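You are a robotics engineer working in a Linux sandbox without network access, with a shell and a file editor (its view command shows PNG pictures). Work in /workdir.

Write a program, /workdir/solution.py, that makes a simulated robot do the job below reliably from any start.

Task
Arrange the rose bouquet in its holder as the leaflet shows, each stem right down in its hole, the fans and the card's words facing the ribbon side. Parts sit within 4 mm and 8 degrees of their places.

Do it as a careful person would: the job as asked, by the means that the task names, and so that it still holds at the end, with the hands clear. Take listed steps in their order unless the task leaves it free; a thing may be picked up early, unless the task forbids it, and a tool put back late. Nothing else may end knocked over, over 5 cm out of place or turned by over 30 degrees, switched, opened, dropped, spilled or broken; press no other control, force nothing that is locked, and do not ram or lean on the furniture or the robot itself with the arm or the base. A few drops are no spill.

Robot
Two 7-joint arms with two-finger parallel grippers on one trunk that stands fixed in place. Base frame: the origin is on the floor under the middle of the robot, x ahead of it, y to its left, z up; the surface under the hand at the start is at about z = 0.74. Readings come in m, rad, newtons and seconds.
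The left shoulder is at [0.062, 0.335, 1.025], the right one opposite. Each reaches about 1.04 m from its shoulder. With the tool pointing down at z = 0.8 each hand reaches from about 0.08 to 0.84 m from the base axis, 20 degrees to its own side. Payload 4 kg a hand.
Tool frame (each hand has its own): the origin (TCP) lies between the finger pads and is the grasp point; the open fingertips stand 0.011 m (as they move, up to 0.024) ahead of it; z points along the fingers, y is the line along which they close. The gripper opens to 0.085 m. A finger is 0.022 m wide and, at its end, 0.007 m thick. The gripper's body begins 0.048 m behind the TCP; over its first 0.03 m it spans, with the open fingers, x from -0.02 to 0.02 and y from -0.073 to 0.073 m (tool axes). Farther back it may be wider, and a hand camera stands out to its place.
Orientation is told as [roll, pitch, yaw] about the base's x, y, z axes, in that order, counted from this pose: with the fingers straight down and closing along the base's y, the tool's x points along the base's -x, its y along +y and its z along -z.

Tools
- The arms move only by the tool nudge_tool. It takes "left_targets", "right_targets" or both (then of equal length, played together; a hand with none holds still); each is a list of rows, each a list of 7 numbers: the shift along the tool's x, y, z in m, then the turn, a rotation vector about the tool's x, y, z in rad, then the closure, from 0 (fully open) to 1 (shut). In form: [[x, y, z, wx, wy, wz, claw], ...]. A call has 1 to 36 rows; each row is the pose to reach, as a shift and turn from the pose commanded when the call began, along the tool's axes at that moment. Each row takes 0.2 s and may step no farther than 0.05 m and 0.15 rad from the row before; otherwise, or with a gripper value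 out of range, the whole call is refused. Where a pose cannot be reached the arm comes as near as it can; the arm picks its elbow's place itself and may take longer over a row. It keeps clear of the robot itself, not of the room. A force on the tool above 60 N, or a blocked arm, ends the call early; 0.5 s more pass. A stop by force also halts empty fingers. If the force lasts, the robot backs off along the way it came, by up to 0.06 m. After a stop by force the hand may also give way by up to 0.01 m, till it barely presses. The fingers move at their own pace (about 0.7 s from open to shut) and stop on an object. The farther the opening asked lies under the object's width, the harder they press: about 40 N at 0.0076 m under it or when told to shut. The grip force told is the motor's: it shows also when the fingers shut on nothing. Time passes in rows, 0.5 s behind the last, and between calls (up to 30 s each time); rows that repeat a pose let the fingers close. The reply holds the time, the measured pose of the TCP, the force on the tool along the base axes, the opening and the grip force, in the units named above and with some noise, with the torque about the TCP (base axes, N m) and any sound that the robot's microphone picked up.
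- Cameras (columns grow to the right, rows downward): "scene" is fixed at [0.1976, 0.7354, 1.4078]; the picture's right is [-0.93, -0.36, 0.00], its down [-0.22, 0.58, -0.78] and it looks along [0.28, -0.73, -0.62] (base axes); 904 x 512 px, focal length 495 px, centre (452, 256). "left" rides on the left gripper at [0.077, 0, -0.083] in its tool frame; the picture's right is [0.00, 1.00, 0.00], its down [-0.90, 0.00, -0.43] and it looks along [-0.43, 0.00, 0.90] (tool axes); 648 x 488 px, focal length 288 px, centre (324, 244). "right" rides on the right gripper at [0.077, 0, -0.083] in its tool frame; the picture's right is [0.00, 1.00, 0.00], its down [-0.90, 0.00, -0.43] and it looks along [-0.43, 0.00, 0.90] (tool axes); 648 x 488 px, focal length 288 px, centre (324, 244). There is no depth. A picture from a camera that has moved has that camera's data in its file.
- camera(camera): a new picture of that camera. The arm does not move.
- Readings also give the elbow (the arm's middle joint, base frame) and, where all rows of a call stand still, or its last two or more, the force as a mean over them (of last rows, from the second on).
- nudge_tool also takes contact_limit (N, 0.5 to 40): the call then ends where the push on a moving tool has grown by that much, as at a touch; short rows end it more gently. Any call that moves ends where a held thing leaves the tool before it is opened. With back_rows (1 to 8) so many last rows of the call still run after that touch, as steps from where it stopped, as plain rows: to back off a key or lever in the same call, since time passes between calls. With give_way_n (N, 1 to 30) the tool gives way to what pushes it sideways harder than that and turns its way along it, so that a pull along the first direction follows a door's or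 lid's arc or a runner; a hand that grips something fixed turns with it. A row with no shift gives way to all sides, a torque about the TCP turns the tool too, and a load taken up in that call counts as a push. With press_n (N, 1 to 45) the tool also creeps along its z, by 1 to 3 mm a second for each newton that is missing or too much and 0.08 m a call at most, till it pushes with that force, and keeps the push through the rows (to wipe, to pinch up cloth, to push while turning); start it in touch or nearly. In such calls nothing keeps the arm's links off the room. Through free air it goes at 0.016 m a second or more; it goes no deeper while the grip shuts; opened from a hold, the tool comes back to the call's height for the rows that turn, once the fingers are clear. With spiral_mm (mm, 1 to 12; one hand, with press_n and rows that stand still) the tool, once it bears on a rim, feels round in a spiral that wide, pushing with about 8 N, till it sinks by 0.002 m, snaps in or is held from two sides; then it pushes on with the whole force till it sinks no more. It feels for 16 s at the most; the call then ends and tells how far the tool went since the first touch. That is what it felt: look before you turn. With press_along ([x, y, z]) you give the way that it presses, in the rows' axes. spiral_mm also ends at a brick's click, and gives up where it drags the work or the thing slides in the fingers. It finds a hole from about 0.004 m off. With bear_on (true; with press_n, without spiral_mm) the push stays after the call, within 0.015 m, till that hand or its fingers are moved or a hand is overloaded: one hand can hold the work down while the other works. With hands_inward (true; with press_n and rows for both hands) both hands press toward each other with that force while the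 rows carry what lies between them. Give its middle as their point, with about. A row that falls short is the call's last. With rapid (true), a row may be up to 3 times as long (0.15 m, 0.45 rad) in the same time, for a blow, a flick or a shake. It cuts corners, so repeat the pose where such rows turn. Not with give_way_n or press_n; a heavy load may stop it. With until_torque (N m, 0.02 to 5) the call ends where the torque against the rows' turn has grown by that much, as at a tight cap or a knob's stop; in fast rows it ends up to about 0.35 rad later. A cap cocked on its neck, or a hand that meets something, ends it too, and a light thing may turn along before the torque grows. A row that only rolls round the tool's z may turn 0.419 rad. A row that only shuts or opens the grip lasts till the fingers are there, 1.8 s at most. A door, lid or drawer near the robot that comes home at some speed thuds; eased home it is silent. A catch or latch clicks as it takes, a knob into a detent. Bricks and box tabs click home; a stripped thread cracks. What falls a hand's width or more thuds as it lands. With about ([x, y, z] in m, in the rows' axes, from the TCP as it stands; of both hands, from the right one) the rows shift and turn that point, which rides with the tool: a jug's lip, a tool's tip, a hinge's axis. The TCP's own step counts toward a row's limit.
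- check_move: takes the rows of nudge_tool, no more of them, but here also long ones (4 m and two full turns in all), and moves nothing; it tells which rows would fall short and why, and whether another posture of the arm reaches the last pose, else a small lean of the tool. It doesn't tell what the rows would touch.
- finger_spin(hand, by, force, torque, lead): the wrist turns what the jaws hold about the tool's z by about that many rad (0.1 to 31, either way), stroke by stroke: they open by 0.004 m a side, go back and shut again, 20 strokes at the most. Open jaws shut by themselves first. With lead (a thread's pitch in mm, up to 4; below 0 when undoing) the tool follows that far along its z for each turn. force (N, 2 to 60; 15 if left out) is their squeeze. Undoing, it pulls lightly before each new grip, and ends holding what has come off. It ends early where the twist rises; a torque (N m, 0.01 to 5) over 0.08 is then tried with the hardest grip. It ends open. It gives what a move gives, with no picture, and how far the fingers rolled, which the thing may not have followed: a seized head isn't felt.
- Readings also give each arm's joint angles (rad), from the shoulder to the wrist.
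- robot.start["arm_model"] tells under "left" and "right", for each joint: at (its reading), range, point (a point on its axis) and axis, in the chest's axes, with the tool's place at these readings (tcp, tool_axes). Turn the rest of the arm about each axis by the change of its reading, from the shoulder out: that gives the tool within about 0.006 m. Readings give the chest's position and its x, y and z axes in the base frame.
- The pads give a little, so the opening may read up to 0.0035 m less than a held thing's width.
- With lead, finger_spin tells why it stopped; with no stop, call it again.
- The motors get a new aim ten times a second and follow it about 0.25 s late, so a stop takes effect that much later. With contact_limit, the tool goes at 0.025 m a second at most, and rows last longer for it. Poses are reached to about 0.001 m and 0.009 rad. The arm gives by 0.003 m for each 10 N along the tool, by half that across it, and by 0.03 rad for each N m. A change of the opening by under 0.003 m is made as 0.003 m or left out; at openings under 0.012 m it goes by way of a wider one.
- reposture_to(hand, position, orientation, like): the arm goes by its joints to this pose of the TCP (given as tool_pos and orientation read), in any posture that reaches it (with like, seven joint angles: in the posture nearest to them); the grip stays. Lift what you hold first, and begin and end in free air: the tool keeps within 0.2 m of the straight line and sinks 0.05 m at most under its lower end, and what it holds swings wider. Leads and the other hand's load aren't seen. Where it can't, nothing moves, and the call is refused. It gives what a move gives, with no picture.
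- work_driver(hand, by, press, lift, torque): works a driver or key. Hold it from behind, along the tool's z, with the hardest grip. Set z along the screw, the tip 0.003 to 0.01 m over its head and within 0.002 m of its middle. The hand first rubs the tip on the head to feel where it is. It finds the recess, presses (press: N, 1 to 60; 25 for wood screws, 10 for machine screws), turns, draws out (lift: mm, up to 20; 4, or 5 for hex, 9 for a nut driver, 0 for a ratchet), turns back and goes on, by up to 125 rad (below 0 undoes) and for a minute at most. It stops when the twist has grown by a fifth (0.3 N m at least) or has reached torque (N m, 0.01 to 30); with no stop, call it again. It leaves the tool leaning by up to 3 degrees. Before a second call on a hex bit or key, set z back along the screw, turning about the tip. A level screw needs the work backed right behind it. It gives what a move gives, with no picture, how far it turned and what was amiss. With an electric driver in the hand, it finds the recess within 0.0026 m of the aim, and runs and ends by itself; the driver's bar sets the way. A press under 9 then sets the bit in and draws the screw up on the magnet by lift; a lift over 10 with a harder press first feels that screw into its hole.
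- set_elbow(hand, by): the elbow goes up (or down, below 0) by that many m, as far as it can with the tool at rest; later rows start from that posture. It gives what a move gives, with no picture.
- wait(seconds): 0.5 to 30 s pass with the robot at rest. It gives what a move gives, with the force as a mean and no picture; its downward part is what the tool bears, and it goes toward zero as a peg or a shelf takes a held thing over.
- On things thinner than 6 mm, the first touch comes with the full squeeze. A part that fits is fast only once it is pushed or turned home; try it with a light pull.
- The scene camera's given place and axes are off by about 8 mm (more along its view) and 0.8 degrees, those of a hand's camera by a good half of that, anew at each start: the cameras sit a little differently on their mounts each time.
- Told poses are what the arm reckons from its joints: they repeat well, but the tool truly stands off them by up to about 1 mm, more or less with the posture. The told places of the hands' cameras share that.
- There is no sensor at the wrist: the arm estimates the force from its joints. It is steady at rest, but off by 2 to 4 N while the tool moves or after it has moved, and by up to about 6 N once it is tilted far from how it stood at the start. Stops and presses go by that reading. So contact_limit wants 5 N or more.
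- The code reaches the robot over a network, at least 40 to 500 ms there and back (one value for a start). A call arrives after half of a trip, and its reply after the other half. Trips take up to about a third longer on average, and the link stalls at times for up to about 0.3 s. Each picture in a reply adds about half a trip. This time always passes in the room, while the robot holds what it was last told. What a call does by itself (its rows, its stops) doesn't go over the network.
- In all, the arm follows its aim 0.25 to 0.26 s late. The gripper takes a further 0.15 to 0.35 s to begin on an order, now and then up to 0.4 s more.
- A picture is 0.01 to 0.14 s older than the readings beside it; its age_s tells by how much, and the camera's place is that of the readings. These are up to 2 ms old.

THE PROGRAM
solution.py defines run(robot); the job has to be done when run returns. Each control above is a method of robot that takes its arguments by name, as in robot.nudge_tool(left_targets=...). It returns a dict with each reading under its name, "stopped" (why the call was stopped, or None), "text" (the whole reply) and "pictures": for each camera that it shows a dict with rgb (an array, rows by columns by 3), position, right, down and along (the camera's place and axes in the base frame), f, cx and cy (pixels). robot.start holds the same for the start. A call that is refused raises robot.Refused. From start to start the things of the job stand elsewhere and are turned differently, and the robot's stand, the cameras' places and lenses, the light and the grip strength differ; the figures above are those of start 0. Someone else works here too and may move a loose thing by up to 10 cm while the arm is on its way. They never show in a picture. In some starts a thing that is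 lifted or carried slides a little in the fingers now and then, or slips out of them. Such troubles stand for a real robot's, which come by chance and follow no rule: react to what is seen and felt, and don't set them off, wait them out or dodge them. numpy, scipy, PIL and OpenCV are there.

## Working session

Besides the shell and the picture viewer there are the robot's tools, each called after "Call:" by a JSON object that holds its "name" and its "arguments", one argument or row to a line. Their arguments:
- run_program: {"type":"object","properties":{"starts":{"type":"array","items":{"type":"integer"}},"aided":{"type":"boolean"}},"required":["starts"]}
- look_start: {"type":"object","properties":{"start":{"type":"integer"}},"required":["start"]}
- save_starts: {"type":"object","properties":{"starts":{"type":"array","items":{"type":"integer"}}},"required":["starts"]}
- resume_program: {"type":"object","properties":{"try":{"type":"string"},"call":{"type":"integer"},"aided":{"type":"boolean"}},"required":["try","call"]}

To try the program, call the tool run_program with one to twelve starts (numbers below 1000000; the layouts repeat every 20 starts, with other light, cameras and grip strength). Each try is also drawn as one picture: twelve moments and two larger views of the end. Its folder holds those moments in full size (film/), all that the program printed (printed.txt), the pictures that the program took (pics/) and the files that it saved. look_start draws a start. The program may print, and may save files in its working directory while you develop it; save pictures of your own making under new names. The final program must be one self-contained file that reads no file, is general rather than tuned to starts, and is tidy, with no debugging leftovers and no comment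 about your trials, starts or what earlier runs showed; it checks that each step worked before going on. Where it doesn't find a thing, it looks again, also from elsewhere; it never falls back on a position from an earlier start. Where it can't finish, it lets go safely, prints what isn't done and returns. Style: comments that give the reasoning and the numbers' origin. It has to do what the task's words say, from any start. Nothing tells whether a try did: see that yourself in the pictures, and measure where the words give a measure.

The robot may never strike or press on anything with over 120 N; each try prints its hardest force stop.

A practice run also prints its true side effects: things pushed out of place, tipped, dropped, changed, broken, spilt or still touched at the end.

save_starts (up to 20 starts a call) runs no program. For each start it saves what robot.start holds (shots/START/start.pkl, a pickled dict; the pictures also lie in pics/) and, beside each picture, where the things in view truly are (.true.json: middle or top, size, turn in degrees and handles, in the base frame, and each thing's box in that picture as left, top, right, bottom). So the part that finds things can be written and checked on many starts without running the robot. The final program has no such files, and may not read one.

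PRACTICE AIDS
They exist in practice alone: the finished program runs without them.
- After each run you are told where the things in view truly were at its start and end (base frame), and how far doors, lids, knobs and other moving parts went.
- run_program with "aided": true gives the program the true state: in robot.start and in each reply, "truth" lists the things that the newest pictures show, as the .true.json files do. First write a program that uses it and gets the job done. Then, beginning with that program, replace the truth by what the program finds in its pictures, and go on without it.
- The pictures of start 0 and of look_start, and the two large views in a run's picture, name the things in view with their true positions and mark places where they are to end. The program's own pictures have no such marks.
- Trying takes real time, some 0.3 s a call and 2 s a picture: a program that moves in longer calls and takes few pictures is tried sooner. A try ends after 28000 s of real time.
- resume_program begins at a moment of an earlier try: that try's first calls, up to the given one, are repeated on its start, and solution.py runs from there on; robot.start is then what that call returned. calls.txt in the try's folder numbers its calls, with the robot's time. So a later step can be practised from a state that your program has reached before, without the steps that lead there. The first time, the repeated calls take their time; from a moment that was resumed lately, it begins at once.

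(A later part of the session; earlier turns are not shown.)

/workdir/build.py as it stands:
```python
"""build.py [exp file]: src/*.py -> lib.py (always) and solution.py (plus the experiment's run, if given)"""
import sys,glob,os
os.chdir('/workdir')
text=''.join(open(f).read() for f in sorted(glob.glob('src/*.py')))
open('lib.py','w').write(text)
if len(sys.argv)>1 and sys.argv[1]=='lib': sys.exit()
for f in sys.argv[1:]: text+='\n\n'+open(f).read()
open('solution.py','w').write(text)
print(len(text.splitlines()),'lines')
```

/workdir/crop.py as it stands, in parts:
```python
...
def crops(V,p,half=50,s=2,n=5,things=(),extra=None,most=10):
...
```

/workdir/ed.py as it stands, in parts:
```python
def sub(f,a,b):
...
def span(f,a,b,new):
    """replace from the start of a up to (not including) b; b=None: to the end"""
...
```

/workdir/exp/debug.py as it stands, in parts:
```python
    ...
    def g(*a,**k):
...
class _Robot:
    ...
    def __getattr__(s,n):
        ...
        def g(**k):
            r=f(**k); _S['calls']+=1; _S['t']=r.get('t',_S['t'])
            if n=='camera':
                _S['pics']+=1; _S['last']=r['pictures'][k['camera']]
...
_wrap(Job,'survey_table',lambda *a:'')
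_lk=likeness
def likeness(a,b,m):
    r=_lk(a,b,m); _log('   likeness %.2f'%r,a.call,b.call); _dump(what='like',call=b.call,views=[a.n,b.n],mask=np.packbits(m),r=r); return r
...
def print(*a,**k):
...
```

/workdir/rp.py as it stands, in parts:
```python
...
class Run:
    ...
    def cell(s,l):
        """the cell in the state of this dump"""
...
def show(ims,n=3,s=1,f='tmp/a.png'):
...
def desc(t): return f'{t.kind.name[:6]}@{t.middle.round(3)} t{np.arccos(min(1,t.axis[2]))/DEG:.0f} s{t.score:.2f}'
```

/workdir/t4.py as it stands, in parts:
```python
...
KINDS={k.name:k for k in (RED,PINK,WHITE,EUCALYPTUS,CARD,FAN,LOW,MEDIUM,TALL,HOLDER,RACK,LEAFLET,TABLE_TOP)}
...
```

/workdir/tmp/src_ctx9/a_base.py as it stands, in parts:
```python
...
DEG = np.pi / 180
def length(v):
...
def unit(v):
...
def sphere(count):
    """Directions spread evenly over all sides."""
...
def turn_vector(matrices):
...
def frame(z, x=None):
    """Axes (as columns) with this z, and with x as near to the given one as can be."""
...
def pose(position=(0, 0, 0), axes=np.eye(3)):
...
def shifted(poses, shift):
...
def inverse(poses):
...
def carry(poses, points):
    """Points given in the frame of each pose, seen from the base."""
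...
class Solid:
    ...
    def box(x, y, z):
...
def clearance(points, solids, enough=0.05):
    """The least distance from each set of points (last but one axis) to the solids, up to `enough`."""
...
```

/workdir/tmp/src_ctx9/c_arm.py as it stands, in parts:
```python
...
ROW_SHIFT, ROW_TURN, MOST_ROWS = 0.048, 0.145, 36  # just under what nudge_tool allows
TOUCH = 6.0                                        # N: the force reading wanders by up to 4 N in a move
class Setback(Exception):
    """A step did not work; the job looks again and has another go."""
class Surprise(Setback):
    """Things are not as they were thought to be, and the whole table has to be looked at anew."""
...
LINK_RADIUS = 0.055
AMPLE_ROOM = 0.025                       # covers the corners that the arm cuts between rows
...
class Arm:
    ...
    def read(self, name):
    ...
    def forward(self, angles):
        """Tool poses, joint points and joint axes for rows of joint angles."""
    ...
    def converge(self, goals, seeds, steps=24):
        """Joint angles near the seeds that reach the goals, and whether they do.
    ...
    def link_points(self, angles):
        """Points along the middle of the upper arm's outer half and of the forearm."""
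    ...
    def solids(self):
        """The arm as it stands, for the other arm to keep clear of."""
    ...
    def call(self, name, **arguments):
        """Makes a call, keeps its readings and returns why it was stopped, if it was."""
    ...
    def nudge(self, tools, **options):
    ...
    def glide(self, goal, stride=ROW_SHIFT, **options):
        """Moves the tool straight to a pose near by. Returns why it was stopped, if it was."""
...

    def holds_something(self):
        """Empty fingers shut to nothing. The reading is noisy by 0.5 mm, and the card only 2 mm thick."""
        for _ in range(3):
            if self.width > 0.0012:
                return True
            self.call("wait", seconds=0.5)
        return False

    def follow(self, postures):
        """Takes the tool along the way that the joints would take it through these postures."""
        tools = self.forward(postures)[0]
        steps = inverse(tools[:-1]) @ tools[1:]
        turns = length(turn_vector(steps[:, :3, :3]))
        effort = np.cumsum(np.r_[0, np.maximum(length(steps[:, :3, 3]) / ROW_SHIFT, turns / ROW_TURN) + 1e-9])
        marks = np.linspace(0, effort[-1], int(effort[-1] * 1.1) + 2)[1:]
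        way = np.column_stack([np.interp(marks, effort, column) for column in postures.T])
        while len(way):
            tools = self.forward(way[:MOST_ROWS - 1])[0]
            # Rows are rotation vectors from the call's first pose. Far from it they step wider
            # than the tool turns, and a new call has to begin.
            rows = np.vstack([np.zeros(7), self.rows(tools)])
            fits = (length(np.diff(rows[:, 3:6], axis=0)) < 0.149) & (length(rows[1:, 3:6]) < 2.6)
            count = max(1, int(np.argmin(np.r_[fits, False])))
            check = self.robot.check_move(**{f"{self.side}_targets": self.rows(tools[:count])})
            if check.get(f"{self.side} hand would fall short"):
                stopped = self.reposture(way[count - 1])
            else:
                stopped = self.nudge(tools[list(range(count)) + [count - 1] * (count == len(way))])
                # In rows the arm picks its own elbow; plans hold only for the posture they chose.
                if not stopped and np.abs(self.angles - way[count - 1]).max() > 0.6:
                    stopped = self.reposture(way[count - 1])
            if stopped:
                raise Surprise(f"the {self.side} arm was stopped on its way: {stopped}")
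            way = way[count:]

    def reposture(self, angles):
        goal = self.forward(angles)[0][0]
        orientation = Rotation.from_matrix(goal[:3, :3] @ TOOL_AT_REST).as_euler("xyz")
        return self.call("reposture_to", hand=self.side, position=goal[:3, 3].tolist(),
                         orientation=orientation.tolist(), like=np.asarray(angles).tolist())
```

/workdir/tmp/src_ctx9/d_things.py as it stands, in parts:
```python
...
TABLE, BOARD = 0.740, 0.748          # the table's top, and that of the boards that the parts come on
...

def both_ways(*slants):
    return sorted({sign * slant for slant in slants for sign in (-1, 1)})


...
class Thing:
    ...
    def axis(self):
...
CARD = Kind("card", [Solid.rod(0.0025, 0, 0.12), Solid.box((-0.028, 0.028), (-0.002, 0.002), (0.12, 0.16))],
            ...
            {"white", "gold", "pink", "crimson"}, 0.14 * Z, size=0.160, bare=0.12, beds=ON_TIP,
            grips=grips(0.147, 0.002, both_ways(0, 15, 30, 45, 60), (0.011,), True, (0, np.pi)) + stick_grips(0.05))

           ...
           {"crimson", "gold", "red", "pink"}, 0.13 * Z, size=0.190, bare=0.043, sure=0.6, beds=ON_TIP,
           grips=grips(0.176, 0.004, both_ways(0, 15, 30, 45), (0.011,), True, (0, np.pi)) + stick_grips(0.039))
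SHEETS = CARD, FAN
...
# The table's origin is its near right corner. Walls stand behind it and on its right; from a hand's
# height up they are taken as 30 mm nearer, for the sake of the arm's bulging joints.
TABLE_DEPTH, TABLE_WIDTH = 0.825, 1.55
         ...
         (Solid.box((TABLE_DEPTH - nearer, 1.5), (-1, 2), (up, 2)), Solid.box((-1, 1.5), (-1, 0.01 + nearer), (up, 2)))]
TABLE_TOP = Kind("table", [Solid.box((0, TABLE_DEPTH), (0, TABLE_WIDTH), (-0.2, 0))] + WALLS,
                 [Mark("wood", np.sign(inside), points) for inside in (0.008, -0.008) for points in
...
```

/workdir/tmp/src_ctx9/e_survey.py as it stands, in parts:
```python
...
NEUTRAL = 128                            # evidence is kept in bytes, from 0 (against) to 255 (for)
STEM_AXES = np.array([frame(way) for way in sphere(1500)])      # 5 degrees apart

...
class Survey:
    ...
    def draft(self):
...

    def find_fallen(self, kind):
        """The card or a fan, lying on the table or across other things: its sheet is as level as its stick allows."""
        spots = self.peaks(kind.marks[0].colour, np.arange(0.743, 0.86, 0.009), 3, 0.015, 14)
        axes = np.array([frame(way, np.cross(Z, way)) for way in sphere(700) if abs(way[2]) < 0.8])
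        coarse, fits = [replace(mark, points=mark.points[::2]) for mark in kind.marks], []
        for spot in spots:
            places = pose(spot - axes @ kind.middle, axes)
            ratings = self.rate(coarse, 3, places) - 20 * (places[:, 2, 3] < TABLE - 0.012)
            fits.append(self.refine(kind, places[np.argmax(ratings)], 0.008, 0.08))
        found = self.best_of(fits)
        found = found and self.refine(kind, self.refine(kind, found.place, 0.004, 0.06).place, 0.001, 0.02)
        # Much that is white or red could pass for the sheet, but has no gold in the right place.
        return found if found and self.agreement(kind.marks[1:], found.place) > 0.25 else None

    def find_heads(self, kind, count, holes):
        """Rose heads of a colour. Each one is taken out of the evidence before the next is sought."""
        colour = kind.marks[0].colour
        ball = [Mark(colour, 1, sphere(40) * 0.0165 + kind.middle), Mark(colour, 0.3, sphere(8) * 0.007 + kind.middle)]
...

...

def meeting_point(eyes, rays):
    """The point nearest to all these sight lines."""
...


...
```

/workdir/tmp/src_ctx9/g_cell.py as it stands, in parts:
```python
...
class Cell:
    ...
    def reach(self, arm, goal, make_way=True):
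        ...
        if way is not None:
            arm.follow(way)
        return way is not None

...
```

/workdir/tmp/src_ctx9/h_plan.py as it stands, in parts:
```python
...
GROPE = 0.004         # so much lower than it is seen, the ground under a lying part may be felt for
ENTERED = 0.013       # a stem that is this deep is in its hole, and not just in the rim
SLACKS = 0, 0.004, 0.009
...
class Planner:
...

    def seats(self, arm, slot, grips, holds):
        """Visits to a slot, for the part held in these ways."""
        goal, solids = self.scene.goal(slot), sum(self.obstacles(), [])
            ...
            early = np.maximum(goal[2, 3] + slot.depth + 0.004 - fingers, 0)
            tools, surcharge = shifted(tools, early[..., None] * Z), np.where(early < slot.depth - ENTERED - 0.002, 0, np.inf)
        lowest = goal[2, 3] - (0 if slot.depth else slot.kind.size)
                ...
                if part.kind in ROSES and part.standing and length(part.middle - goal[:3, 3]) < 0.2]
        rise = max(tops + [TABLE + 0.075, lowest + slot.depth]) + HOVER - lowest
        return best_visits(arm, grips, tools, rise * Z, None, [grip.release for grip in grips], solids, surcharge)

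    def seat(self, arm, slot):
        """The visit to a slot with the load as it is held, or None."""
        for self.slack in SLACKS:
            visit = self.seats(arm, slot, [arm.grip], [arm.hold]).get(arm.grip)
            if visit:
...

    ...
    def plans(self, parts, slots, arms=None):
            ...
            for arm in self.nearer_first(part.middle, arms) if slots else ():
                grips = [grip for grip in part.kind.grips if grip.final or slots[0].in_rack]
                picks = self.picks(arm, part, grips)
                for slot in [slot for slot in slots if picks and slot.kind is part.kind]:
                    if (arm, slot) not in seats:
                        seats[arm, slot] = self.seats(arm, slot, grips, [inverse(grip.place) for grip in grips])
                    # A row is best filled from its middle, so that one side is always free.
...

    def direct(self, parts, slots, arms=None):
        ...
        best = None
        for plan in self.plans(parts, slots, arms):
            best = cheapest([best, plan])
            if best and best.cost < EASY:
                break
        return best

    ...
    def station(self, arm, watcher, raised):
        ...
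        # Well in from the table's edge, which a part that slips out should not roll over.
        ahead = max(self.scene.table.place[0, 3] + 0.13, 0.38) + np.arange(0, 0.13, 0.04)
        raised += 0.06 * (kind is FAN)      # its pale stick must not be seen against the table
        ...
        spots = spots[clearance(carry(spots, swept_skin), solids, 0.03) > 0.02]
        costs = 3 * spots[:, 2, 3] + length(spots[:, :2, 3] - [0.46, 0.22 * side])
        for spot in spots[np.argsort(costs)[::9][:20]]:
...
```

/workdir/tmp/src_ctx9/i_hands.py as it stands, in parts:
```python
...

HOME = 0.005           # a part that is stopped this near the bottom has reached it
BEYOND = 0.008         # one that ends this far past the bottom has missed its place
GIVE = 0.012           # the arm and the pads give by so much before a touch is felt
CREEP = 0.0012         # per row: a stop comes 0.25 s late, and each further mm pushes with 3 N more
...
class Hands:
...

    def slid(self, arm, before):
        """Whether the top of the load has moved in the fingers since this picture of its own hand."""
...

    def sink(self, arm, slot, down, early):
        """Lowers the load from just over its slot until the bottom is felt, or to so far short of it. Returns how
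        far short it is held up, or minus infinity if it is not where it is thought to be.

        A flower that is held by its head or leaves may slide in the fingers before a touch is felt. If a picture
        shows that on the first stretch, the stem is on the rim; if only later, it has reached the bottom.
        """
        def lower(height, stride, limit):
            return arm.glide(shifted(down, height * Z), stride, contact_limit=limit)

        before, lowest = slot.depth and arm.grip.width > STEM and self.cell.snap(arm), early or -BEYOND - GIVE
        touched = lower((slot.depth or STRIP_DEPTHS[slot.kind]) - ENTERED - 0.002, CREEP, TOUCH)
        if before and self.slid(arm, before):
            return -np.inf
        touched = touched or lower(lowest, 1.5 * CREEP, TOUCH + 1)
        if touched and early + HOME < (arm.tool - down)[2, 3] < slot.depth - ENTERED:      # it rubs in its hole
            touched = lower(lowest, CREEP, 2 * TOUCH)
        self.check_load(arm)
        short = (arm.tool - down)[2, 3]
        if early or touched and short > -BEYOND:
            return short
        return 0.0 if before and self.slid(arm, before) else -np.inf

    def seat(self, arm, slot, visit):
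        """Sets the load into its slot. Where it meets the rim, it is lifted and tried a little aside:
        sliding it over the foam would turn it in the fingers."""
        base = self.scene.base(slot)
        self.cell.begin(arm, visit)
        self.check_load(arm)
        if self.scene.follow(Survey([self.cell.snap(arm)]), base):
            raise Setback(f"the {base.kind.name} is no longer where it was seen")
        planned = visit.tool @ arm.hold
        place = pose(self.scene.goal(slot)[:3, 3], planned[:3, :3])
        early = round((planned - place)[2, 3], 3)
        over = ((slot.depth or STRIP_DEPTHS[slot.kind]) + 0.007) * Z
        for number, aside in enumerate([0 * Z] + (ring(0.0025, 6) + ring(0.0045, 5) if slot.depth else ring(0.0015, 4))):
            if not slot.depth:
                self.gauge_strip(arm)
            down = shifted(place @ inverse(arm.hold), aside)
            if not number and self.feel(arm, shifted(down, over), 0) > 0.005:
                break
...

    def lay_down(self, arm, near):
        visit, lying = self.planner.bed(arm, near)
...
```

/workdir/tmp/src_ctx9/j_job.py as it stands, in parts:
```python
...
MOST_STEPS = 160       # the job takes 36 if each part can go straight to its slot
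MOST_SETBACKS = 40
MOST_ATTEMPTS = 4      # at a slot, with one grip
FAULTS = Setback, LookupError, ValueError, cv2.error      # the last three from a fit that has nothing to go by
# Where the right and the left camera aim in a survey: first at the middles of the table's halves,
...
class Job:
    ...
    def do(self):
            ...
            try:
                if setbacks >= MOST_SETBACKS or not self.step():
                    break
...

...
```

```bash
cd /workdir && cat ed.py && python3 - <<'EOF'
from ed import *
# A
sub('d','''def both_ways(*slants):''','''def sheet_grips(heights, asides, width, slants):
    """By the faces, from above. The first height is the best: the deeper the grip, the more the sheet
    can slide before it is lost. Off its middle the fingers may get past a sprig that leans."""
    return [replace(grip, place=shifted(grip.place, aside * X)) for (rank, height), aside in itertools.product(enumerate(heights), asides)
            for grip in grips(height, width, slants, (0.011,), True, (0, np.pi), 0.8 * rank + 40 * abs(aside))]


def both_ways(*slants):''')
sub('d','grips(0.147, 0.002, both_ways(0, 15, 30, 45, 60), (0.011,), True, (0, np.pi))','sheet_grips((0.138, 0.147), [0], 0.002, both_ways(0, 15, 30, 45, 60))')
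sub('d','grips(0.176, 0.004, both_ways(0, 15, 30, 45), (0.011,), True, (0, np.pi))','sheet_grips((0.161, 0.174), both_ways(0, 0.015), 0.004, both_ways(0, 15, 30, 45))')
# H
sub('d','''# up they are taken as 30 mm nearer''' if False else '''height up they are taken as 30 mm nearer, for the sake of the arm's bulging joints.''','''height up they are taken as 30 mm nearer, for the sake of the arm's bulging joints. Its top is taken
# to go on beyond its free edges, so that no hand gets under it.''')
sub('d','Solid.box((0, TABLE_DEPTH), (0, TABLE_WIDTH), (-0.2, 0))','Solid.box((-0.2, TABLE_DEPTH), (0, TABLE_WIDTH + 0.2), (-0.2, 0))')
# E
span('c','    def holds_something(self):','    def reposture(self, angles):','''    def holds_something(self):
        """Empty fingers shut to nothing, and without force while they are on their way. The reading is
        noisy by 0.5 mm, and the card only 2 mm thick."""
        for _ in range(4):
            if self.width > 0.0012 and self.read("grasp_force") > 5:
                return True
            self.call("wait", seconds=0.5)
        return False

    def keeps_to(self, way, solids):
        """Whether the arm will stay near each of these postures when it is told only their tool poses.
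        It then moves its joints as little as it can, which may take its elbow far from the plan."""
        own = [self.angles]
        for tool in self.forward(way)[0]:
            own.append(self.converge(tool[None], own[-1], 3)[0][0])
        own = np.array(own[1:])
        own_room, room = (clearance(self.link_points(angles), solids, LINK_RADIUS + AMPLE_ROOM) for angles in (own, way))
        return (np.abs(own - way)[:, :6].max(1) < 0.55) & (own_room > room - 0.01)

    def follow(self, postures, solids):
        """Takes the tool along the way that the joints would take it through these postures, and sets the
        elbow right where it strays."""
        tools = self.forward(postures)[0]
        steps = inverse(tools[:-1]) @ tools[1:]
        turns = length(turn_vector(steps[:, :3, :3]))
        effort = np.cumsum(np.r_[0, np.maximum(length(steps[:, :3, 3]) / ROW_SHIFT, turns / ROW_TURN) + 1e-9])
        marks = np.linspace(0, effort[-1], int(effort[-1] * 1.1) + 2)[1:]
        way = np.column_stack([np.interp(marks, effort, column) for column in postures.T])
        while len(way):
            tools, kept = self.forward(way[:MOST_ROWS - 1])[0], self.keeps_to(way[:MOST_ROWS - 1], solids)
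            # Rows are rotation vectors from the call's first pose. Far from it they step wider
            # than the tool turns, and a new call has to begin.
            rows = np.vstack([np.zeros(7), self.rows(tools)])
            fits = (length(np.diff(rows[:, 3:6], axis=0)) < 0.149) & (length(rows[1:, 3:6]) < 2.6)
            count = max(1, int(np.argmin(np.r_[fits & kept, False])))
            check = self.robot.check_move(**{f"{self.side}_targets": self.rows(tools[:count])})
            if check.get(f"{self.side} hand would fall short"):
                count = min(count, 6)      # by its joints the arm would cut the corners of a longer way
                stopped = self.reposture(way[count - 1])
            else:
                stopped = self.nudge(tools[list(range(count)) + [count - 1] * (count == len(way))])
                if not stopped and (not kept[:count + 1].all() or np.abs(self.angles - way[count - 1]).max() > 0.6):
                    stopped = self.reposture(way[count - 1])
            if stopped:
                raise Surprise(f"the {self.side} arm was stopped on its way: {stopped}")
            way = way[count:]

''')
sub('g','arm.follow(way)','arm.follow(way, self.scene.solids())')
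# C
span('i','HOME = 0.005','CREEP = ','''HOME = 0.005           # a part that is stopped this near the bottom has reached it
GIVE = 0.012           # the arm and the pads give by so much before a touch is felt
''')
span('i','    def slid(self, arm, before):','    def lay_down(self','''    def sink(self, arm, slot, down, early):
        """Lowers the load from just over its slot until the bottom is felt, or to so far short of it.
        Returns False if it has met the rim instead."""
        def held_up(goal, above, stride, limit):
            return arm.glide(shifted(down, goal * Z), stride, contact_limit=limit) and (arm.tool - down)[2, 3] > above

        # Foam is soft: a stem that has missed its hole may sink 23 mm into it before a touch is felt.
        inside = max(early, slot.depth - (0.024 if slot.foam else ENTERED)) if slot.depth else HOME
        if held_up(inside, inside, CREEP, TOUCH):
            return False
        if not early and held_up(-GIVE, HOME, 1.5 * CREEP, TOUCH + 1):      # it rubs in its hole
            held_up(-GIVE, HOME, CREEP, 2 * TOUCH)
        return True

    def seat(self, arm, slot, visit):
        """Sets the load into its slot. Where it meets the rim, it is lifted and tried a little aside:
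        sliding it over the foam would turn it in the fingers."""
        base = self.scene.base(slot)
        self.cell.begin(arm, visit)
        self.check_load(arm)
        if self.scene.follow(Survey([self.cell.snap(arm)]), base):
            raise Setback(f"the {base.kind.name} is no longer where it was seen")
        planned = visit.tool @ arm.hold
        place = pose(self.scene.goal(slot)[:3, 3], planned[:3, :3])
        early = round((planned - place)[2, 3], 3)
        over = ((slot.depth or STRIP_DEPTHS[slot.kind]) + 0.007) * Z
        for number, aside in enumerate([0 * Z] + (ring(0.003, 6) if slot.depth else ring(0.0015, 4))):
            if not slot.depth:
                self.gauge_strip(arm)
            down = shifted(place @ inverse(arm.hold), aside)
            if not number and self.feel(arm, shifted(down, over), 0) > 0.005:
                break
            arm.glide(shifted(down, over))
            entered = self.sink(arm, slot, down, early)
            self.check_load(arm)
            if entered:
                arm.glide(shifted(arm.tool, 0.001 * Z))
                return replace(self.let_go(arm, visit), place=place, standing=True, score=1.0)
            arm.glide(shifted(arm.tool, (over - (arm.tool - down)[:3, 3]) * Z), 0.004)
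        arm.glide(shifted(visit.tool, visit.way_in), 0.005)
        raise Setback(f"the {slot.name} did not go down")

''')
span('e','def likeness(','def meeting_point','')
sub('h','ENTERED = 0.013 ','ENTERED = 0.015 ')
sub('h','early < slot.depth - ENTERED - 0.002','early < slot.depth - ENTERED')
# D
sub('h','''    def seats(self, arm, slot, grips, holds):
        """Visits to a slot, for the part held in these ways."""''','''    def seats(self, arm, slot, grips, holds, hover):
        """Visits to a slot, for the part held in these ways."""''')
sub('h',"lowest + slot.depth]) + HOVER - lowest","lowest + slot.depth]) + hover - 2 * self.slack - lowest")
sub('h','''    def seat(self, arm, slot):
''','''    def prospects(self, arm, slot):
        """The same for each grip that may be taken, with some reach to spare: no part sits just as planned."""
        grips = [grip for grip in slot.kind.grips if grip.final or slot.in_rack]
        return self.seats(arm, slot, grips, [inverse(grip.place) for grip in grips], HOVER + 0.01)

    def seat(self, arm, slot):
''')
sub('h',"[arm.grip], [arm.hold]).get","[arm.grip], [arm.hold], HOVER).get")
sub('h',"seats[arm, slot] = self.seats(arm, slot, grips, [inverse(grip.place) for grip in grips])","seats[arm, slot] = self.prospects(arm, slot)")
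sub('h','''                grips = [grip for grip in part.kind.grips if grip.final or slots[0].in_rack]
                picks = self.picks(arm, part, grips)''','''                picks = self.picks(arm, part, [grip for grip in part.kind.grips if grip.final or slots[0].in_rack])''')
sub('h','''slots, arms)
            if not plan or plan.cost > DETOUR + 1:''','''slots, arms)
            if not plan and not any(self.prospects(arm, slot) for arm in self.nearer_first(parts[0].middle) for slot in slots):
                continue       # the slots are hemmed in, and no detour of a part would change that
            if not plan or plan.cost > DETOUR + 1:''')
# G
sub('h',"ahead = max(self.scene.table.place[0, 3] + 0.13, 0.38) + np.arange(0, 0.13, 0.04)","edge = self.scene.table.place[0, 3]\n        ahead = max(edge + 0.13, 0.38) + np.arange(0, 0.2, 0.035)")
sub('h',"[0.46, 0.22 * side])","[max(edge + 0.25, 0.5), 0.22 * side])")
# I
sub('j','MOST_SETBACKS = 40\n','MOST_SETBACKS = 40\nMOST_SURVEYS = 24\n')
sub('j','if setbacks >= MOST_SETBACKS or not self.step():','if setbacks >= MOST_SETBACKS or self.surveys > MOST_SURVEYS or not self.step():')
span('exp/debug.py','_lk=likeness','_tn=Job','')
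sub('exp/debug.py',"            if n=='camera':","            if _S['calls']>2600: raise KeyboardInterrupt\n            if n=='camera':")
EOF
python3 build.py lib && grep -n "ENTERED\|BEYOND" src/*
```

```text
def sub(f,a,b):
    f='/workdir/'+(f if '/' in f or f.endswith('.py') else 'src/'+[n for n in __import__('os').listdir('/workdir/src') if n[0]==f][0])
    s=open(f).read(); assert s.count(a)==1,(f,s.count(a),a); open(f,'w').write(s.replace(a,b))
def span(f,a,b,new):
    """replace from the start of a up to (not including) b; b=None: to the end"""
    f='/workdir/'+(f if '/' in f or f.endswith('.py') else 'src/'+[n for n in __import__('os').listdir('/workdir/src') if n[0]==f][0])
    s=open(f).read(); assert s.count(a)==1,(f,s.count(a),a); i=s.index(a); k=len(s) if b is None else s.index(b,i+1)
    open(f,'w').write(s[:i]+new+s[k:])
src/h_plan.py:11:ENTERED = 0.015       # a stem that is this deep is in its hole, and not just in the rim
src/h_plan.py:147:            tools, surcharge = shifted(tools, early[..., None] * Z), np.where(early < slot.depth - ENTERED, 0, np.inf)
src/i_hands.py:101:        inside = max(early, slot.depth - (0.024 if slot.foam else ENTERED)) if slot.depth else HOME
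```

```bash
cd /workdir && python3 - <<'EOF'
from ed import *
sub('e',"STEM_AXES = np.array([frame(way) for way in sphere(1500)])      # 5 degrees apart","STEM_AXES = np.array([frame(way, np.cross(Z, way)) for way in sphere(1500)])      # 5 degrees apart, each with its x level")
EOF
python3 build.py lib; cat > tmp/ff.py <<'EOF'
import sys; sys.path.insert(0,'/workdir')
from crop import *
import time
for name in ('023_start113','023_start110','023_start111','023_start112','023_start114','023_start115'):
    r=Run(name)
    for l in r.all('stock'):
        st=l['state']
        n=collections.Counter(t[0] for t in st['loose'] if t[2]>KINDS[t[0]].sure)+collections.Counter(t[0] for m,t in st['slots'] if t)
        if l['call']>100 and (n['card']<1 or n['fan']<2): print(name,l['call'],len(l['views']),'card',n['card'],'fan',n['fan'])
EOF
python3 tmp/ff.py | awk '{print}' | head -70; ls runs/020_start53 runs/020_start64 runs/020_start62; cat t7.py | head -40
```

```text
023_start113 1304 20 card 0 fan 2
023_start113 1367 20 card 0 fan 2
023_start113 1430 20 card 0 fan 2
023_start113 1491 20 card 0 fan 2
023_start113 1588 20 card 0 fan 2
023_start113 1651 20 card 0 fan 2
023_start113 1712 20 card 0 fan 2
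023_start113 1775 20 card 0 fan 2
023_start113 1838 20 card 0 fan 2
023_start113 1902 20 card 0 fan 2
023_start113 1965 20 card 0 fan 2
023_start113 2030 20 card 0 fan 2
023_start113 2094 20 card 0 fan 2
023_start113 2155 20 card 0 fan 2
023_start113 2216 20 card 0 fan 2
023_start113 2280 20 card 0 fan 2
023_start113 2342 20 card 0 fan 2
023_start113 2405 20 card 0 fan 2
023_start113 2468 20 card 0 fan 2
023_start113 2529 20 card 0 fan 2
023_start113 2589 20 card 0 fan 2
023_start113 2649 20 card 0 fan 2
023_start113 2710 20 card 0 fan 2
023_start113 2771 20 card 0 fan 2
023_start113 2836 20 card 0 fan 2
023_start113 2900 20 card 0 fan 2
023_start113 2962 20 card 0 fan 2
023_start113 3023 20 card 0 fan 2
023_start113 3090 20 card 0 fan 2
023_start113 3154 20 card 0 fan 2
023_start113 3217 20 card 0 fan 2
023_start113 3282 20 card 0 fan 2
023_start113 3343 20 card 0 fan 2
023_start113 3404 20 card 0 fan 2
023_start110 1215 20 card 1 fan 1
023_start111 3319 20 card 1 fan 1
023_start111 3383 20 card 1 fan 1
023_start111 3429 3 card 1 fan 1
023_start111 3492 20 card 1 fan 1
023_start111 3556 20 card 1 fan 1
023_start111 3604 3 card 1 fan 1
023_start111 3667 20 card 1 fan 1
023_start111 3718 3 card 1 fan 1
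023_start111 3762 3 card 1 fan 1
023_start111 3830 3 card 1 fan 1
023_start111 3873 3 card 1 fan 1
023_start111 3918 3 card 1 fan 1
023_start111 3969 3 card 1 fan 1
023_start111 4006 3 card 1 fan 1
023_start114 1881 20 card 0 fan 2
023_start115 1167 20 card 0 fan 2
023_start115 1230 20 card 0 fan 2
023_start115 1294 20 card 0 fan 2
023_start115 1307 4 card 0 fan 2
023_start115 1352 4 card 0 fan 2
023_start115 1461 4 card 0 fan 2
023_start115 1517 4 card 0 fan 2
023_start115 1563 4 card 0 fan 2
023_start115 1608 3 card 0 fan 2
023_start115 1764 20 card 0 fan 2
023_start115 1824 20 card 0 fan 2
023_start115 1885 20 card 0 fan 2
023_start115 1949 20 card 0 fan 2
023_start115 2010 20 card 0 fan 2
023_start115 2076 20 card 0 fan 2
023_start115 2140 20 card 0 fan 2
023_start115 2204 20 card 0 fan 2
023_start115 2266 20 card 0 fan 2
023_start115 2329 20 card 0 fan 2
023_start115 2393 20 card 0 fan 2
runs/020_start53:
calls.txt
film
film.png
log.pkl
pics
printed.txt
solution.py
trace.txt

runs/020_start62:
calls.txt
film
film.png
log.pkl
pics
printed.txt
solution.py
trace.txt

runs/020_start64:
calls.txt
film
film.png
log.pkl
pics
printed.txt
solution.py
trace.txt
from t4 import *
def stream(f):
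    out=[]
    with open(f,'rb') as h:
        while True:
            try: out.append(pickle.load(h))
            except Exception: return out
if __name__=='__main__':
    L=stream('runs/016_start28/log.pkl')
    st=[l for l in L if l['what']=='choose'][-1]['state']
    print(st['furn'][0])
    ims=[]
    for k in (8,0,3,5):
        s=pickle.load(open(f'shots/{k}/start.pkl','rb')); ims.append(bgr(s['pictures']['scene']['rgb']))
    cv2.imwrite('tmp/a.png',np.vstack([np.hstack(ims[:2]),np.hstack(ims[2:])]))
```

```bash
cd /workdir && python3 - <<'EOF'
from ed import *
span('e','    def find_fallen(self, kind):','    def find_heads','''    def find_fallen(self, kind):
        """The card or a fan, lying on the table or across other things: its sheet is about as level as its
        stick allows. The sheet tells where it is, and the gold on it which way it points."""
        spots = self.peaks(kind.marks[0].colour, np.arange(0.743, 0.86, 0.009), 3, 0.015, 14)
        axes = STEM_AXES[np.abs(STEM_AXES[:, 2, 2]) < 0.8][::2]
        coarse, fits = [replace(mark, points=mark.points[::2]) for mark in kind.marks], []
        for spot in spots:
            places = pose(spot - axes @ kind.middle, axes)
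            ratings = self.rate(coarse, 3, places) - 20 * (places[:, 2, 3] < TABLE - 0.012)
            fits.append(self.refine(kind, places[np.argmax(ratings)], 0.008, 0.08))
        fits = sorted(fits, key=lambda fit: -self.rate(kind.marks[:1], 1, fit.place[None])[0])[:5]
        fits = [self.pointing(fit, kind.marks[1:], [], [fit.place])[0] for fit in fits]
        fits = [self.refine(kind, self.refine(kind, fit.place, 0.004, 0.06).place, 0.001, 0.02) for fit in fits]
        # Much that is white or red could pass for the sheet, but has no gold in the right place.
        return self.best_of([fit for fit in fits if self.agreement(kind.marks[1:], fit.place) > 0.25])

''')
EOF
python3 build.py lib; cat > tmp/ff.py <<'EOF'
import sys; sys.path.insert(0,'/workdir')
from crop import *
import time
ims=[]
for name,call in (('023_start113',1304),('023_start113',1367),('023_start113',1430),('023_start110',1215),('023_start115',1167),('023_start114',1881),('023_start111',3319)):
    r=Run(name); l=r.get('stock',call); c=r.cell(l); V=r.of(l); t0=time.time()
    sc=c.scene; sc.take_stock(sc.survey(V),[sc.loose[i] for i in l['wanted']])
    sh=[p for p in sc.loose if p.kind in SHEETS and not p.standing]
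    print(name,call,[desc(p) for p in sh],{k.name:v for k,v in sc.missing().items()},'%.0fs'%(time.time()-t0),[(t['name'],t['centre']) for t in r.truth if 'card' in t['name']][-1:])
    for p in sh: ims+=crops(V,carry(p.place,0.09*Z),75,2,5,[p],most=5)
if ims: show(ims,5)
EOF
python3 tmp/ff.py
```

```text
023_start113 1304 [] {'card': 1} 4s [('card pick', [0.434, -0.121, 0.748])]
023_start113 1367 [] {'card': 1} 4s [('card pick', [0.434, -0.121, 0.748])]
023_start113 1430 [] {'card': 1} 3s [('card pick', [0.434, -0.121, 0.748])]
023_start110 1215 ['fan@[0.42  0.173 0.752] t96 s0.90'] {} 4s [('card pick', [0.458, -0.002, 0.874])]
023_start115 1167 [] {'card': 1} 3s [('card pick', [0.058, -0.257, 0.003])]
023_start114 1881 ['card@[ 0.464 -0.129  0.746] t94 s0.96'] {} 4s [('card pick', [0.508, -0.169, 0.752])]
023_start111 3319 [] {'fan': 1} 4s [('card pick', [0.38, 0.134, 0.874])]
```

```bash
cd /workdir && cat > tmp/ff2.py <<'EOF'
import sys; sys.path.insert(0,'/workdir')
from crop import *
r=Run('023_start113'); l=r.get('stock',1304); c=r.cell(l); V=r.of(l); sc=c.scene
keep={}
ff=Survey.find_fallen
def hook(self,kind): keep['s']=self.draft(); return ff(self,kind)
Survey.find_fallen=hook
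sc.take_stock(sc.survey(V),[sc.loose[i] for i in l['wanted']])
s=keep['s']; kind=CARD
spots = s.peaks(kind.marks[0].colour, np.arange(0.743, 0.86, 0.009), 3, 0.015, 14); print(spots.round(3))
axes = STEM_AXES[np.abs(STEM_AXES[:, 2, 2]) < 0.8][::2]
coarse, fits = [replace(mark, points=mark.points[::2]) for mark in kind.marks], []
for spot in spots:
    places = pose(spot - axes @ kind.middle, axes)
    ratings = s.rate(coarse, 3, places) - 20 * (places[:, 2, 3] < TABLE - 0.012)
    f=s.refine(kind, places[np.argmax(ratings)], 0.008, 0.08); g=s.pointing(f, kind.marks[1:], [], [f.place])[0]
    print(desc(f),f.axis.round(2),s.rate(kind.marks[:1],1,f.place[None]).round(1),'->',desc(g),g.axis.round(2),[s.rate([m],1,g.place[None]).round(1) for m in kind.marks],round(s.agreement(kind.marks[1:],g.place),2))
p=np.array([0.434,-0.121,0.748])
show(crops(V,p,80,2,5,most=5)+crops(V,p,80,2,5,extra=lambda k,v:cv2.merge([s.maps[k]['white'],s.maps[k]['gold'],s.maps[k]['gold']]),most=5),5)
EOF
python3 tmp/ff2.py
```

```text
[[ 0.417 -0.072  0.752]
 [ 0.445 -0.072  0.752]
 [ 0.431 -0.065  0.743]
 [ 0.417 -0.058  0.743]
 [ 0.445 -0.058  0.743]
 [ 0.431 -0.072  0.761]
 [ 0.417 -0.072  0.77 ]
 [ 0.424 -0.058  0.761]
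 [ 0.424 -0.065  0.788]
 [ 0.445 -0.058  0.761]
 [ 0.403 -0.065  0.743]
 [ 0.445 -0.072  0.77 ]
 [ 0.403 -0.079  0.752]
 [ 0.438 -0.044  0.743]]
card@[ 0.43  -0.068  0.758] t130 s0.90 [-0.07 -0.76 -0.65] [6.4] -> card@[ 0.427 -0.065  0.75 ] t87 s0.93 [-0.13  0.99  0.05] [array([6.5], dtype=float32), array([0.], dtype=float32)] 0.55
card@[ 0.429 -0.064  0.746] t68 s0.93 [ 0.1  -0.92  0.37] [7.3] -> card@[ 0.429 -0.064  0.746] t69 s0.94 [ 0.16 -0.92  0.36] [array([7.4], dtype=float32), array([-0.2], dtype=float32)] 0.02
card@[ 0.428 -0.065  0.747] t70 s0.93 [ 0.24 -0.91  0.33] [7.4] -> card@[ 0.429 -0.064  0.746] t69 s0.94 [ 0.16 -0.92  0.36] [array([7.4], dtype=float32), array([-0.2], dtype=float32)] 0.03
card@[ 0.429 -0.065  0.746] t70 s0.94 [ 0.17 -0.92  0.34] [7.4] -> card@[ 0.429 -0.064  0.746] t69 s0.94 [ 0.16 -0.92  0.36] [array([7.4], dtype=float32), array([-0.2], dtype=float32)] 0.03
card@[ 0.429 -0.065  0.746] t73 s0.95 [ 0.19 -0.94  0.28] [7.3] -> card@[ 0.429 -0.064  0.746] t69 s0.94 [ 0.16 -0.92  0.36] [array([7.4], dtype=float32), array([-0.1], dtype=float32)] 0.05
card@[ 0.428 -0.068  0.759] t127 s0.92 [-0.11 -0.79 -0.6 ] [6.4] -> card@[ 0.427 -0.066  0.751] t87 s0.93 [-0.13  0.99  0.06] [array([6.5], dtype=float32), array([0.1], dtype=float32)] 0.55
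card@[ 0.428 -0.069  0.76 ] t133 s0.91 [-0.15 -0.72 -0.68] [6.2] -> card@[ 0.429 -0.064  0.746] t69 s0.93 [ 0.12 -0.93  0.36] [array([7.3], dtype=float32), array([-0.1], dtype=float32)] -0.13
card@[ 0.428 -0.07   0.76 ] t135 s0.89 [-0.14 -0.7  -0.7 ] [6.2] -> card@[ 0.428 -0.062  0.76 ] t147 s0.89 [ 0.24 -0.49 -0.84] [array([5.3], dtype=float32), array([-0.2], dtype=float32)] -0.48
card@[ 0.429 -0.067  0.757] t129 s0.94 [-0.11 -0.77 -0.63] [6.6] -> card@[ 0.427 -0.066  0.75 ] t87 s0.93 [-0.14  0.99  0.06] [array([6.5], dtype=float32), array([0.1], dtype=float32)] 0.54
card@[ 0.428 -0.068  0.758] t125 s0.93 [-0.06 -0.82 -0.57] [6.4] -> card@[ 0.428 -0.065  0.75 ] t87 s0.93 [-0.12  0.99  0.05] [array([6.6], dtype=float32), array([-0.1], dtype=float32)] 0.55
card@[ 0.429 -0.064  0.746] t69 s0.94 [ 0.14 -0.92  0.35] [7.4] -> card@[ 0.429 -0.064  0.746] t69 s0.94 [ 0.16 -0.92  0.36] [array([7.4], dtype=float32), array([-0.2], dtype=float32)] 0.03
card@[ 0.427 -0.068  0.758] t138 s0.88 [-0.11 -0.66 -0.75] [6.] -> card@[ 0.431 -0.062  0.759] t144 s0.89 [ 0.15 -0.57 -0.81] [array([5.5], dtype=float32), array([-0.2], dtype=float32)] -0.37
card@[ 0.43  -0.063  0.758] t137 s0.91 [ 0.13 -0.67 -0.73] [5.8] -> card@[ 0.429 -0.068  0.759] t129 s0.92 [-0.1  -0.77 -0.64] [array([6.4], dtype=float32), array([-0.2], dtype=float32)] -0.36
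card@[ 0.433 -0.056  0.754] t133 s0.84 [ 0.65 -0.33 -0.68] [4.4] -> card@[ 0.426 -0.059  0.744] t86 s0.83 [-0.31 -0.95  0.07] [array([5.4], dtype=float32), array([-0.1], dtype=float32)] -0.36
```

View /workdir/tmp/a.png

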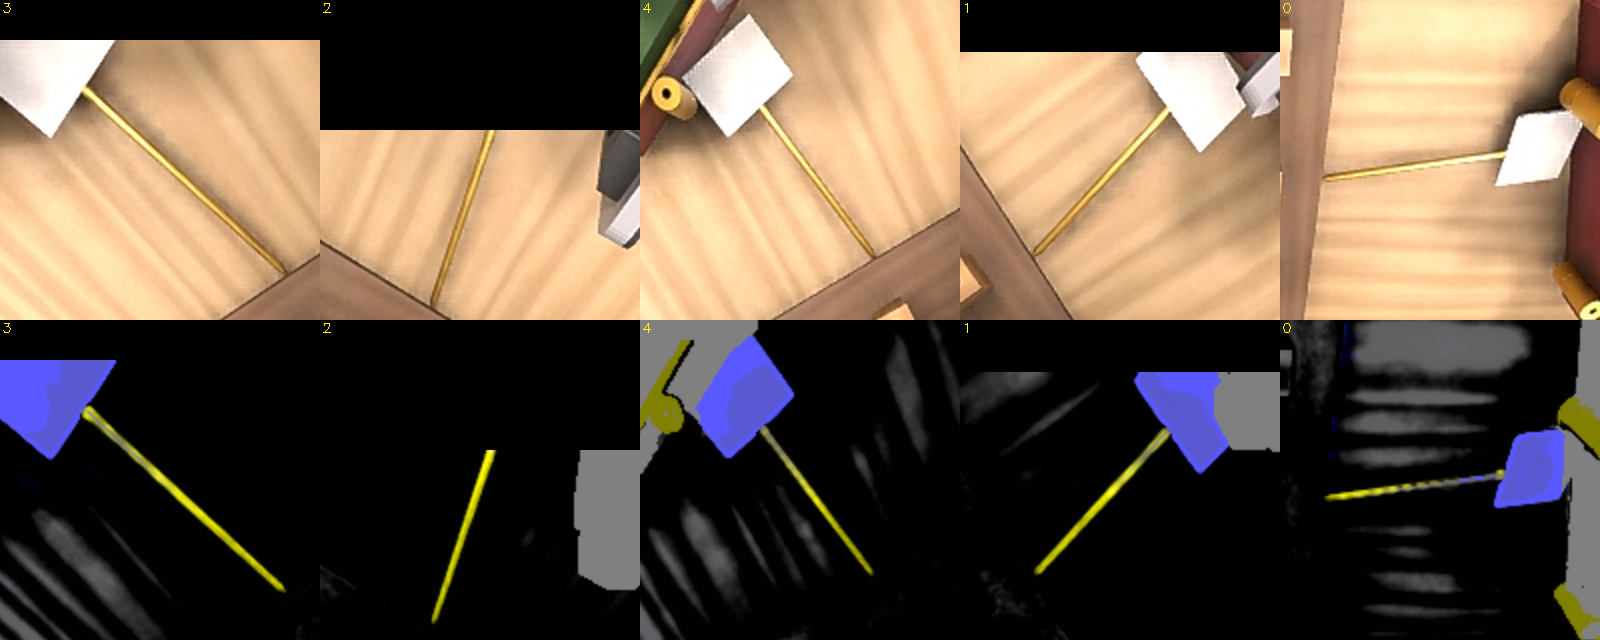

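```bash
cd /workdir && cat > tmp/ff3.py <<'EOF'
exec(open('tmp/ff2.py').read().split('for spot in spots')[0])
spot=spots[1]
places = pose(spot - axes @ kind.middle, axes)
ratings = s.rate(coarse, 3, places) - 20 * (places[:, 2, 3] < TABLE - 0.012)
f=s.refine(kind, places[np.argmax(ratings)], 0.008, 0.08); print(desc(f),f.place[:3,3],s.oddness(kind,f.place[None],[]),len(s.firm))
places = pose(f.middle - STEM_AXES @ kind.middle, STEM_AXES)
ratings = s.rate(kind.marks[1:], 2, places) - s.oddness(kind, places, [])
for _ in range(4):
    p=places[np.argmax(ratings)]; print(p[:3,2].round(2),ratings.max())
    ratings[STEM_AXES[:, :, 2] @ p[:3, 2] > np.cos(11 * DEG)] = -np.inf
    g=s.refine(kind,p,0.002,0.04); print('   ',desc(g),g.axis.round(2),g.place[:3,1].round(2),s.rate(kind.marks,0.7,g.place[None]),s.oddness(kind,g.place[None],[]))
EOF
python3 tmp/ff3.py | tail -10
```

```text
 [ 0.438 -0.044  0.743]]
card@[ 0.429 -0.064  0.746] t72 s0.94 [0.4084 0.0671 0.7024] [10.] 29
[ 0.25 -0.97  0.02] 0.006124240346252918
    card@[ 0.429 -0.064  0.746] t69 s0.94 [ 0.17 -0.92  0.35] [-0.03  0.35  0.93] [5.0356] [10.]
[-0.23 -0.97  0.06] -0.011373577639460564
    card@[ 0.429 -0.064  0.746] t69 s0.94 [ 0.16 -0.92  0.35] [-0.04  0.35  0.94] [5.0261] [10.]
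[ 0.45 -0.89  0.04] -0.0148731404915452
    card@[ 0.429 -0.064  0.746] t69 s0.94 [ 0.17 -0.92  0.35] [-0.03  0.35  0.93] [5.0295] [10.]
[ 0.04 -1.    0.01] -0.0319335050880909
    card@[ 0.429 -0.065  0.747] t75 s0.95 [ 0.16 -0.95  0.25] [0.08 0.27 0.96] [4.9178] [10.]
```

```bash
cd /workdir && python3 - <<'EOF'
from ed import *
sub('e',"STEM_AXES = np.array([frame(way, np.cross(Z, way)) for way in sphere(1500)])      # 5 degrees apart, each with its x level",
"""STEM_AXES = np.array([frame(way) for way in sphere(1500)])      # 5 degrees apart
FALLEN_AXES = np.array([frame(way, np.cross(Z, way)) for way in sphere(9000) if abs(way[2]) < 0.8])      # 2 degrees apart, x level""")
span('e','    def find_fallen(self, kind):','    def find_heads','''    def find_fallen(self, kind):
        """The card or a fan, lying on the table or across other things: its sheet is about as level as its
        stick allows. The sheet tells where it is, and a finer search for its gold which way it points."""
        def laid(middle, axes, marks, blur):
            places = pose(middle - axes @ kind.middle, axes)
            places = places[places[:, 2, 3] > TABLE - 0.012]
            return places[np.argmax(self.rate(marks, blur, places))]

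        sheet, gold = kind.marks
        spots = self.peaks(sheet.colour, np.arange(0.743, 0.86, 0.009), 3, 0.015, 14)
        fits = [self.refine(kind, laid(spot, FALLEN_AXES[::13], kind.marks, 3), 0.008, 0.08) for spot in spots]
        fits = sorted(fits, key=lambda fit: -self.rate([sheet], 1, fit.place[None])[0])[:5]
        marks = [sheet, replace(gold, weight=2)]
        fits += [self.refine(kind, laid(fit.middle, FALLEN_AXES, marks, 2), 0.002, 0.02, marks) for fit in fits]
        fits = [self.refine(kind, fit.place, 0.002, 0.03, marks) for fit in fits]
        # Much that is white or red could pass for the sheet, but has no gold in the right place.
        return self.best_of([fit for fit in fits if self.agreement([gold], fit.place) > 0.25], marks)

''')
EOF
python3 build.py lib; python3 tmp/ff.py
```

```text
023_start113 1304 [] {'card': 1} 3s [('card pick', [0.434, -0.121, 0.748])]
023_start113 1367 [] {'card': 1} 3s [('card pick', [0.434, -0.121, 0.748])]
023_start113 1430 [] {'card': 1} 3s [('card pick', [0.434, -0.121, 0.748])]
023_start110 1215 ['fan@[0.421 0.173 0.752] t96 s0.89'] {} 4s [('card pick', [0.458, -0.002, 0.874])]
023_start115 1167 [] {'card': 1} 3s [('card pick', [0.058, -0.257, 0.003])]
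023_start114 1881 ['card@[ 0.465 -0.129  0.745] t95 s0.96'] {} 3s [('card pick', [0.508, -0.169, 0.752])]
023_start111 3319 [] {'fan': 1} 4s [('card pick', [0.38, 0.134, 0.874])]
```

View /workdir/tmp/a.png

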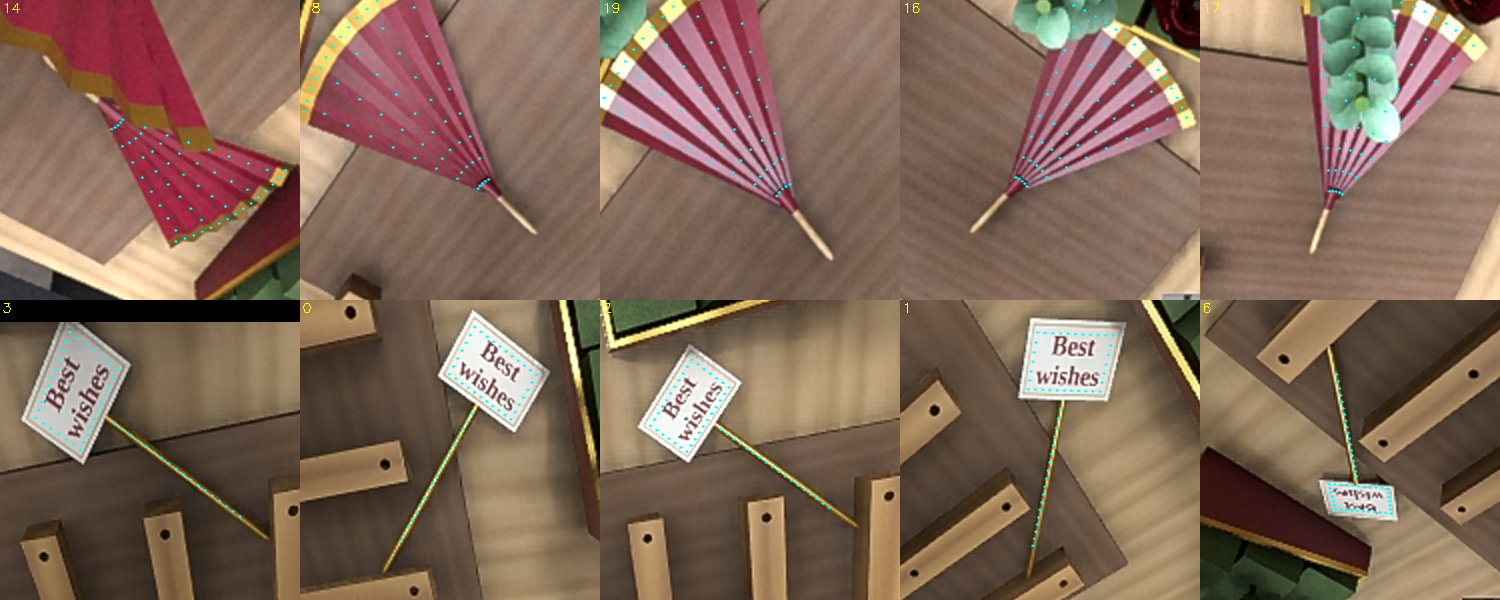

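```bash
cd /workdir && cat > tmp/ff3.py <<'EOF'
exec(open('tmp/ff2.py').read().split('for spot in spots')[0])
def laid(middle, axes, marks, blur):
    places = pose(middle - axes @ kind.middle, axes)
    places = places[places[:, 2, 3] > TABLE - 0.012]
    R=s.rate(marks, blur, places); return places[np.argmax(R)]
sheet,gold=kind.marks; marks = [sheet, replace(gold, weight=2)]
for spot in spots[:3]:
    f=s.refine(kind, laid(spot, FALLEN_AXES[::13], kind.marks, 3), 0.008, 0.08); print(desc(f),f.place[:3,3])
    for mk in (marks,[gold]):
        p=laid(f.middle,FALLEN_AXES,mk,2); g=s.refine(kind,p,0.002,0.02,marks); print('   ',p[:3,2].round(2),[s.rate([m],2,p[None]).round(2) for m in marks],desc(g),g.axis.round(2),s.agreement([gold],g.place))
ax=unit([-0.09,0.99,0.03]); p=pose(np.array([0.434,-0.121,0.748])-0.08*ax,frame(ax,np.cross(Z,ax)))
g=s.refine(kind,p,0.002,0.02,[gold]); print(desc(g),g.axis,g.place[:3,3],[s.rate([m],b,g.place[None]).round(2) for m in marks for b in (1,2)],s.agreement([gold],g.place))
g=s.refine(kind,g.place,0.002,0.02,marks); print(desc(g),g.axis,g.place[:3,3],g.place[:3,1],[s.rate([m],b,g.place[None]).round(2) for m in marks for b in (1,2)],s.agreement([gold],g.place))
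print(s.votes(gold,1,g.place[None]).mean((1,2)).round(2)); print(s.votes(sheet,1,g.place[None]).mean((1,2)).round(2))
show(crops(V,np.array([0.434,-0.1,0.748]),60,2,7,[g],most=14),7)
EOF
python3 tmp/ff3.py | tail -17
```

```text
 [ 0.403 -0.065  0.743]
 [ 0.445 -0.072  0.77 ]
 [ 0.403 -0.079  0.752]
 [ 0.438 -0.044  0.743]]
card@[ 0.428 -0.068  0.758] t122 s0.93 [0.4362 0.0506 0.832 ]
    [ 0.08 -0.66 -0.75] [array([5.74], dtype=float32), array([-0.08], dtype=float32)] card@[ 0.427 -0.066  0.758] t131 s0.92 [-0.05 -0.76 -0.65] -0.42064541578292847
    [ 0.19 -0.97  0.14] [array([5.01], dtype=float32), array([0.], dtype=float32)] card@[ 0.429 -0.065  0.747] t75 s0.95 [ 0.16 -0.95  0.27] -0.28748494386672974
card@[ 0.429 -0.064  0.746] t69 s0.94 [0.4067 0.0647 0.6966]
    [ 0.16 -0.98  0.12] [array([6.37], dtype=float32), array([-0.03], dtype=float32)] card@[ 0.429 -0.064  0.746] t69 s0.94 [ 0.14 -0.92  0.35] -0.07096897065639496
    [ 0.2  -0.98 -0.08] [array([5.82], dtype=float32), array([0.02], dtype=float32)] card@[ 0.428 -0.065  0.747] t78 s0.94 [ 0.25 -0.95  0.21] -0.2165118306875229
card@[ 0.429 -0.065  0.746] t70 s0.94 [0.4054 0.0649 0.6991]
    [ 0.16 -0.98  0.12] [array([6.35], dtype=float32), array([-0.03], dtype=float32)] card@[ 0.428 -0.065  0.747] t75 s0.94 [ 0.27 -0.93  0.25] -0.2542508840560913
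    [ 0.2  -0.98 -0.08] [array([5.8], dtype=float32), array([0.01], dtype=float32)] card@[ 0.429 -0.064  0.747] t79 s0.94 [ 0.24 -0.95  0.19] -0.24163863062858582
card@[ 0.426 -0.062  0.752] t86 s0.57 [-0.1352  0.9882  0.072 ] [ 0.4453 -0.2006  0.7418] [array([5.36], dtype=float32), array([5.33], dtype=float32), array([0.26], dtype=float32), array([0.16], dtype=float32)] 0.5722342729568481
card@[ 0.427 -0.066  0.751] t86 s0.93 [-0.1329  0.989   0.0642] [ 0.4456 -0.2043  0.7422] [ 0.2358 -0.0314  0.9713] [array([6.46], dtype=float32), array([6.04], dtype=float32), array([0.11], dtype=float32), array([0.09], dtype=float32)] 0.5517346262931824
[-0.11  0.41  0.36  0.39  0.14 -0.27 -0.23 -0.24 -0.31 -0.21 -0.14  0.    0.    0.    0.03  0.01  0.27  0.    0.    0.03]
[ 0.77  0.48  0.    0.48  0.85  0.63  0.51  0.47  0.45  0.5  -0.02 -0.01  0.   -0.    0.97 -0.05  0.43  0.    0.   -0.01]
```

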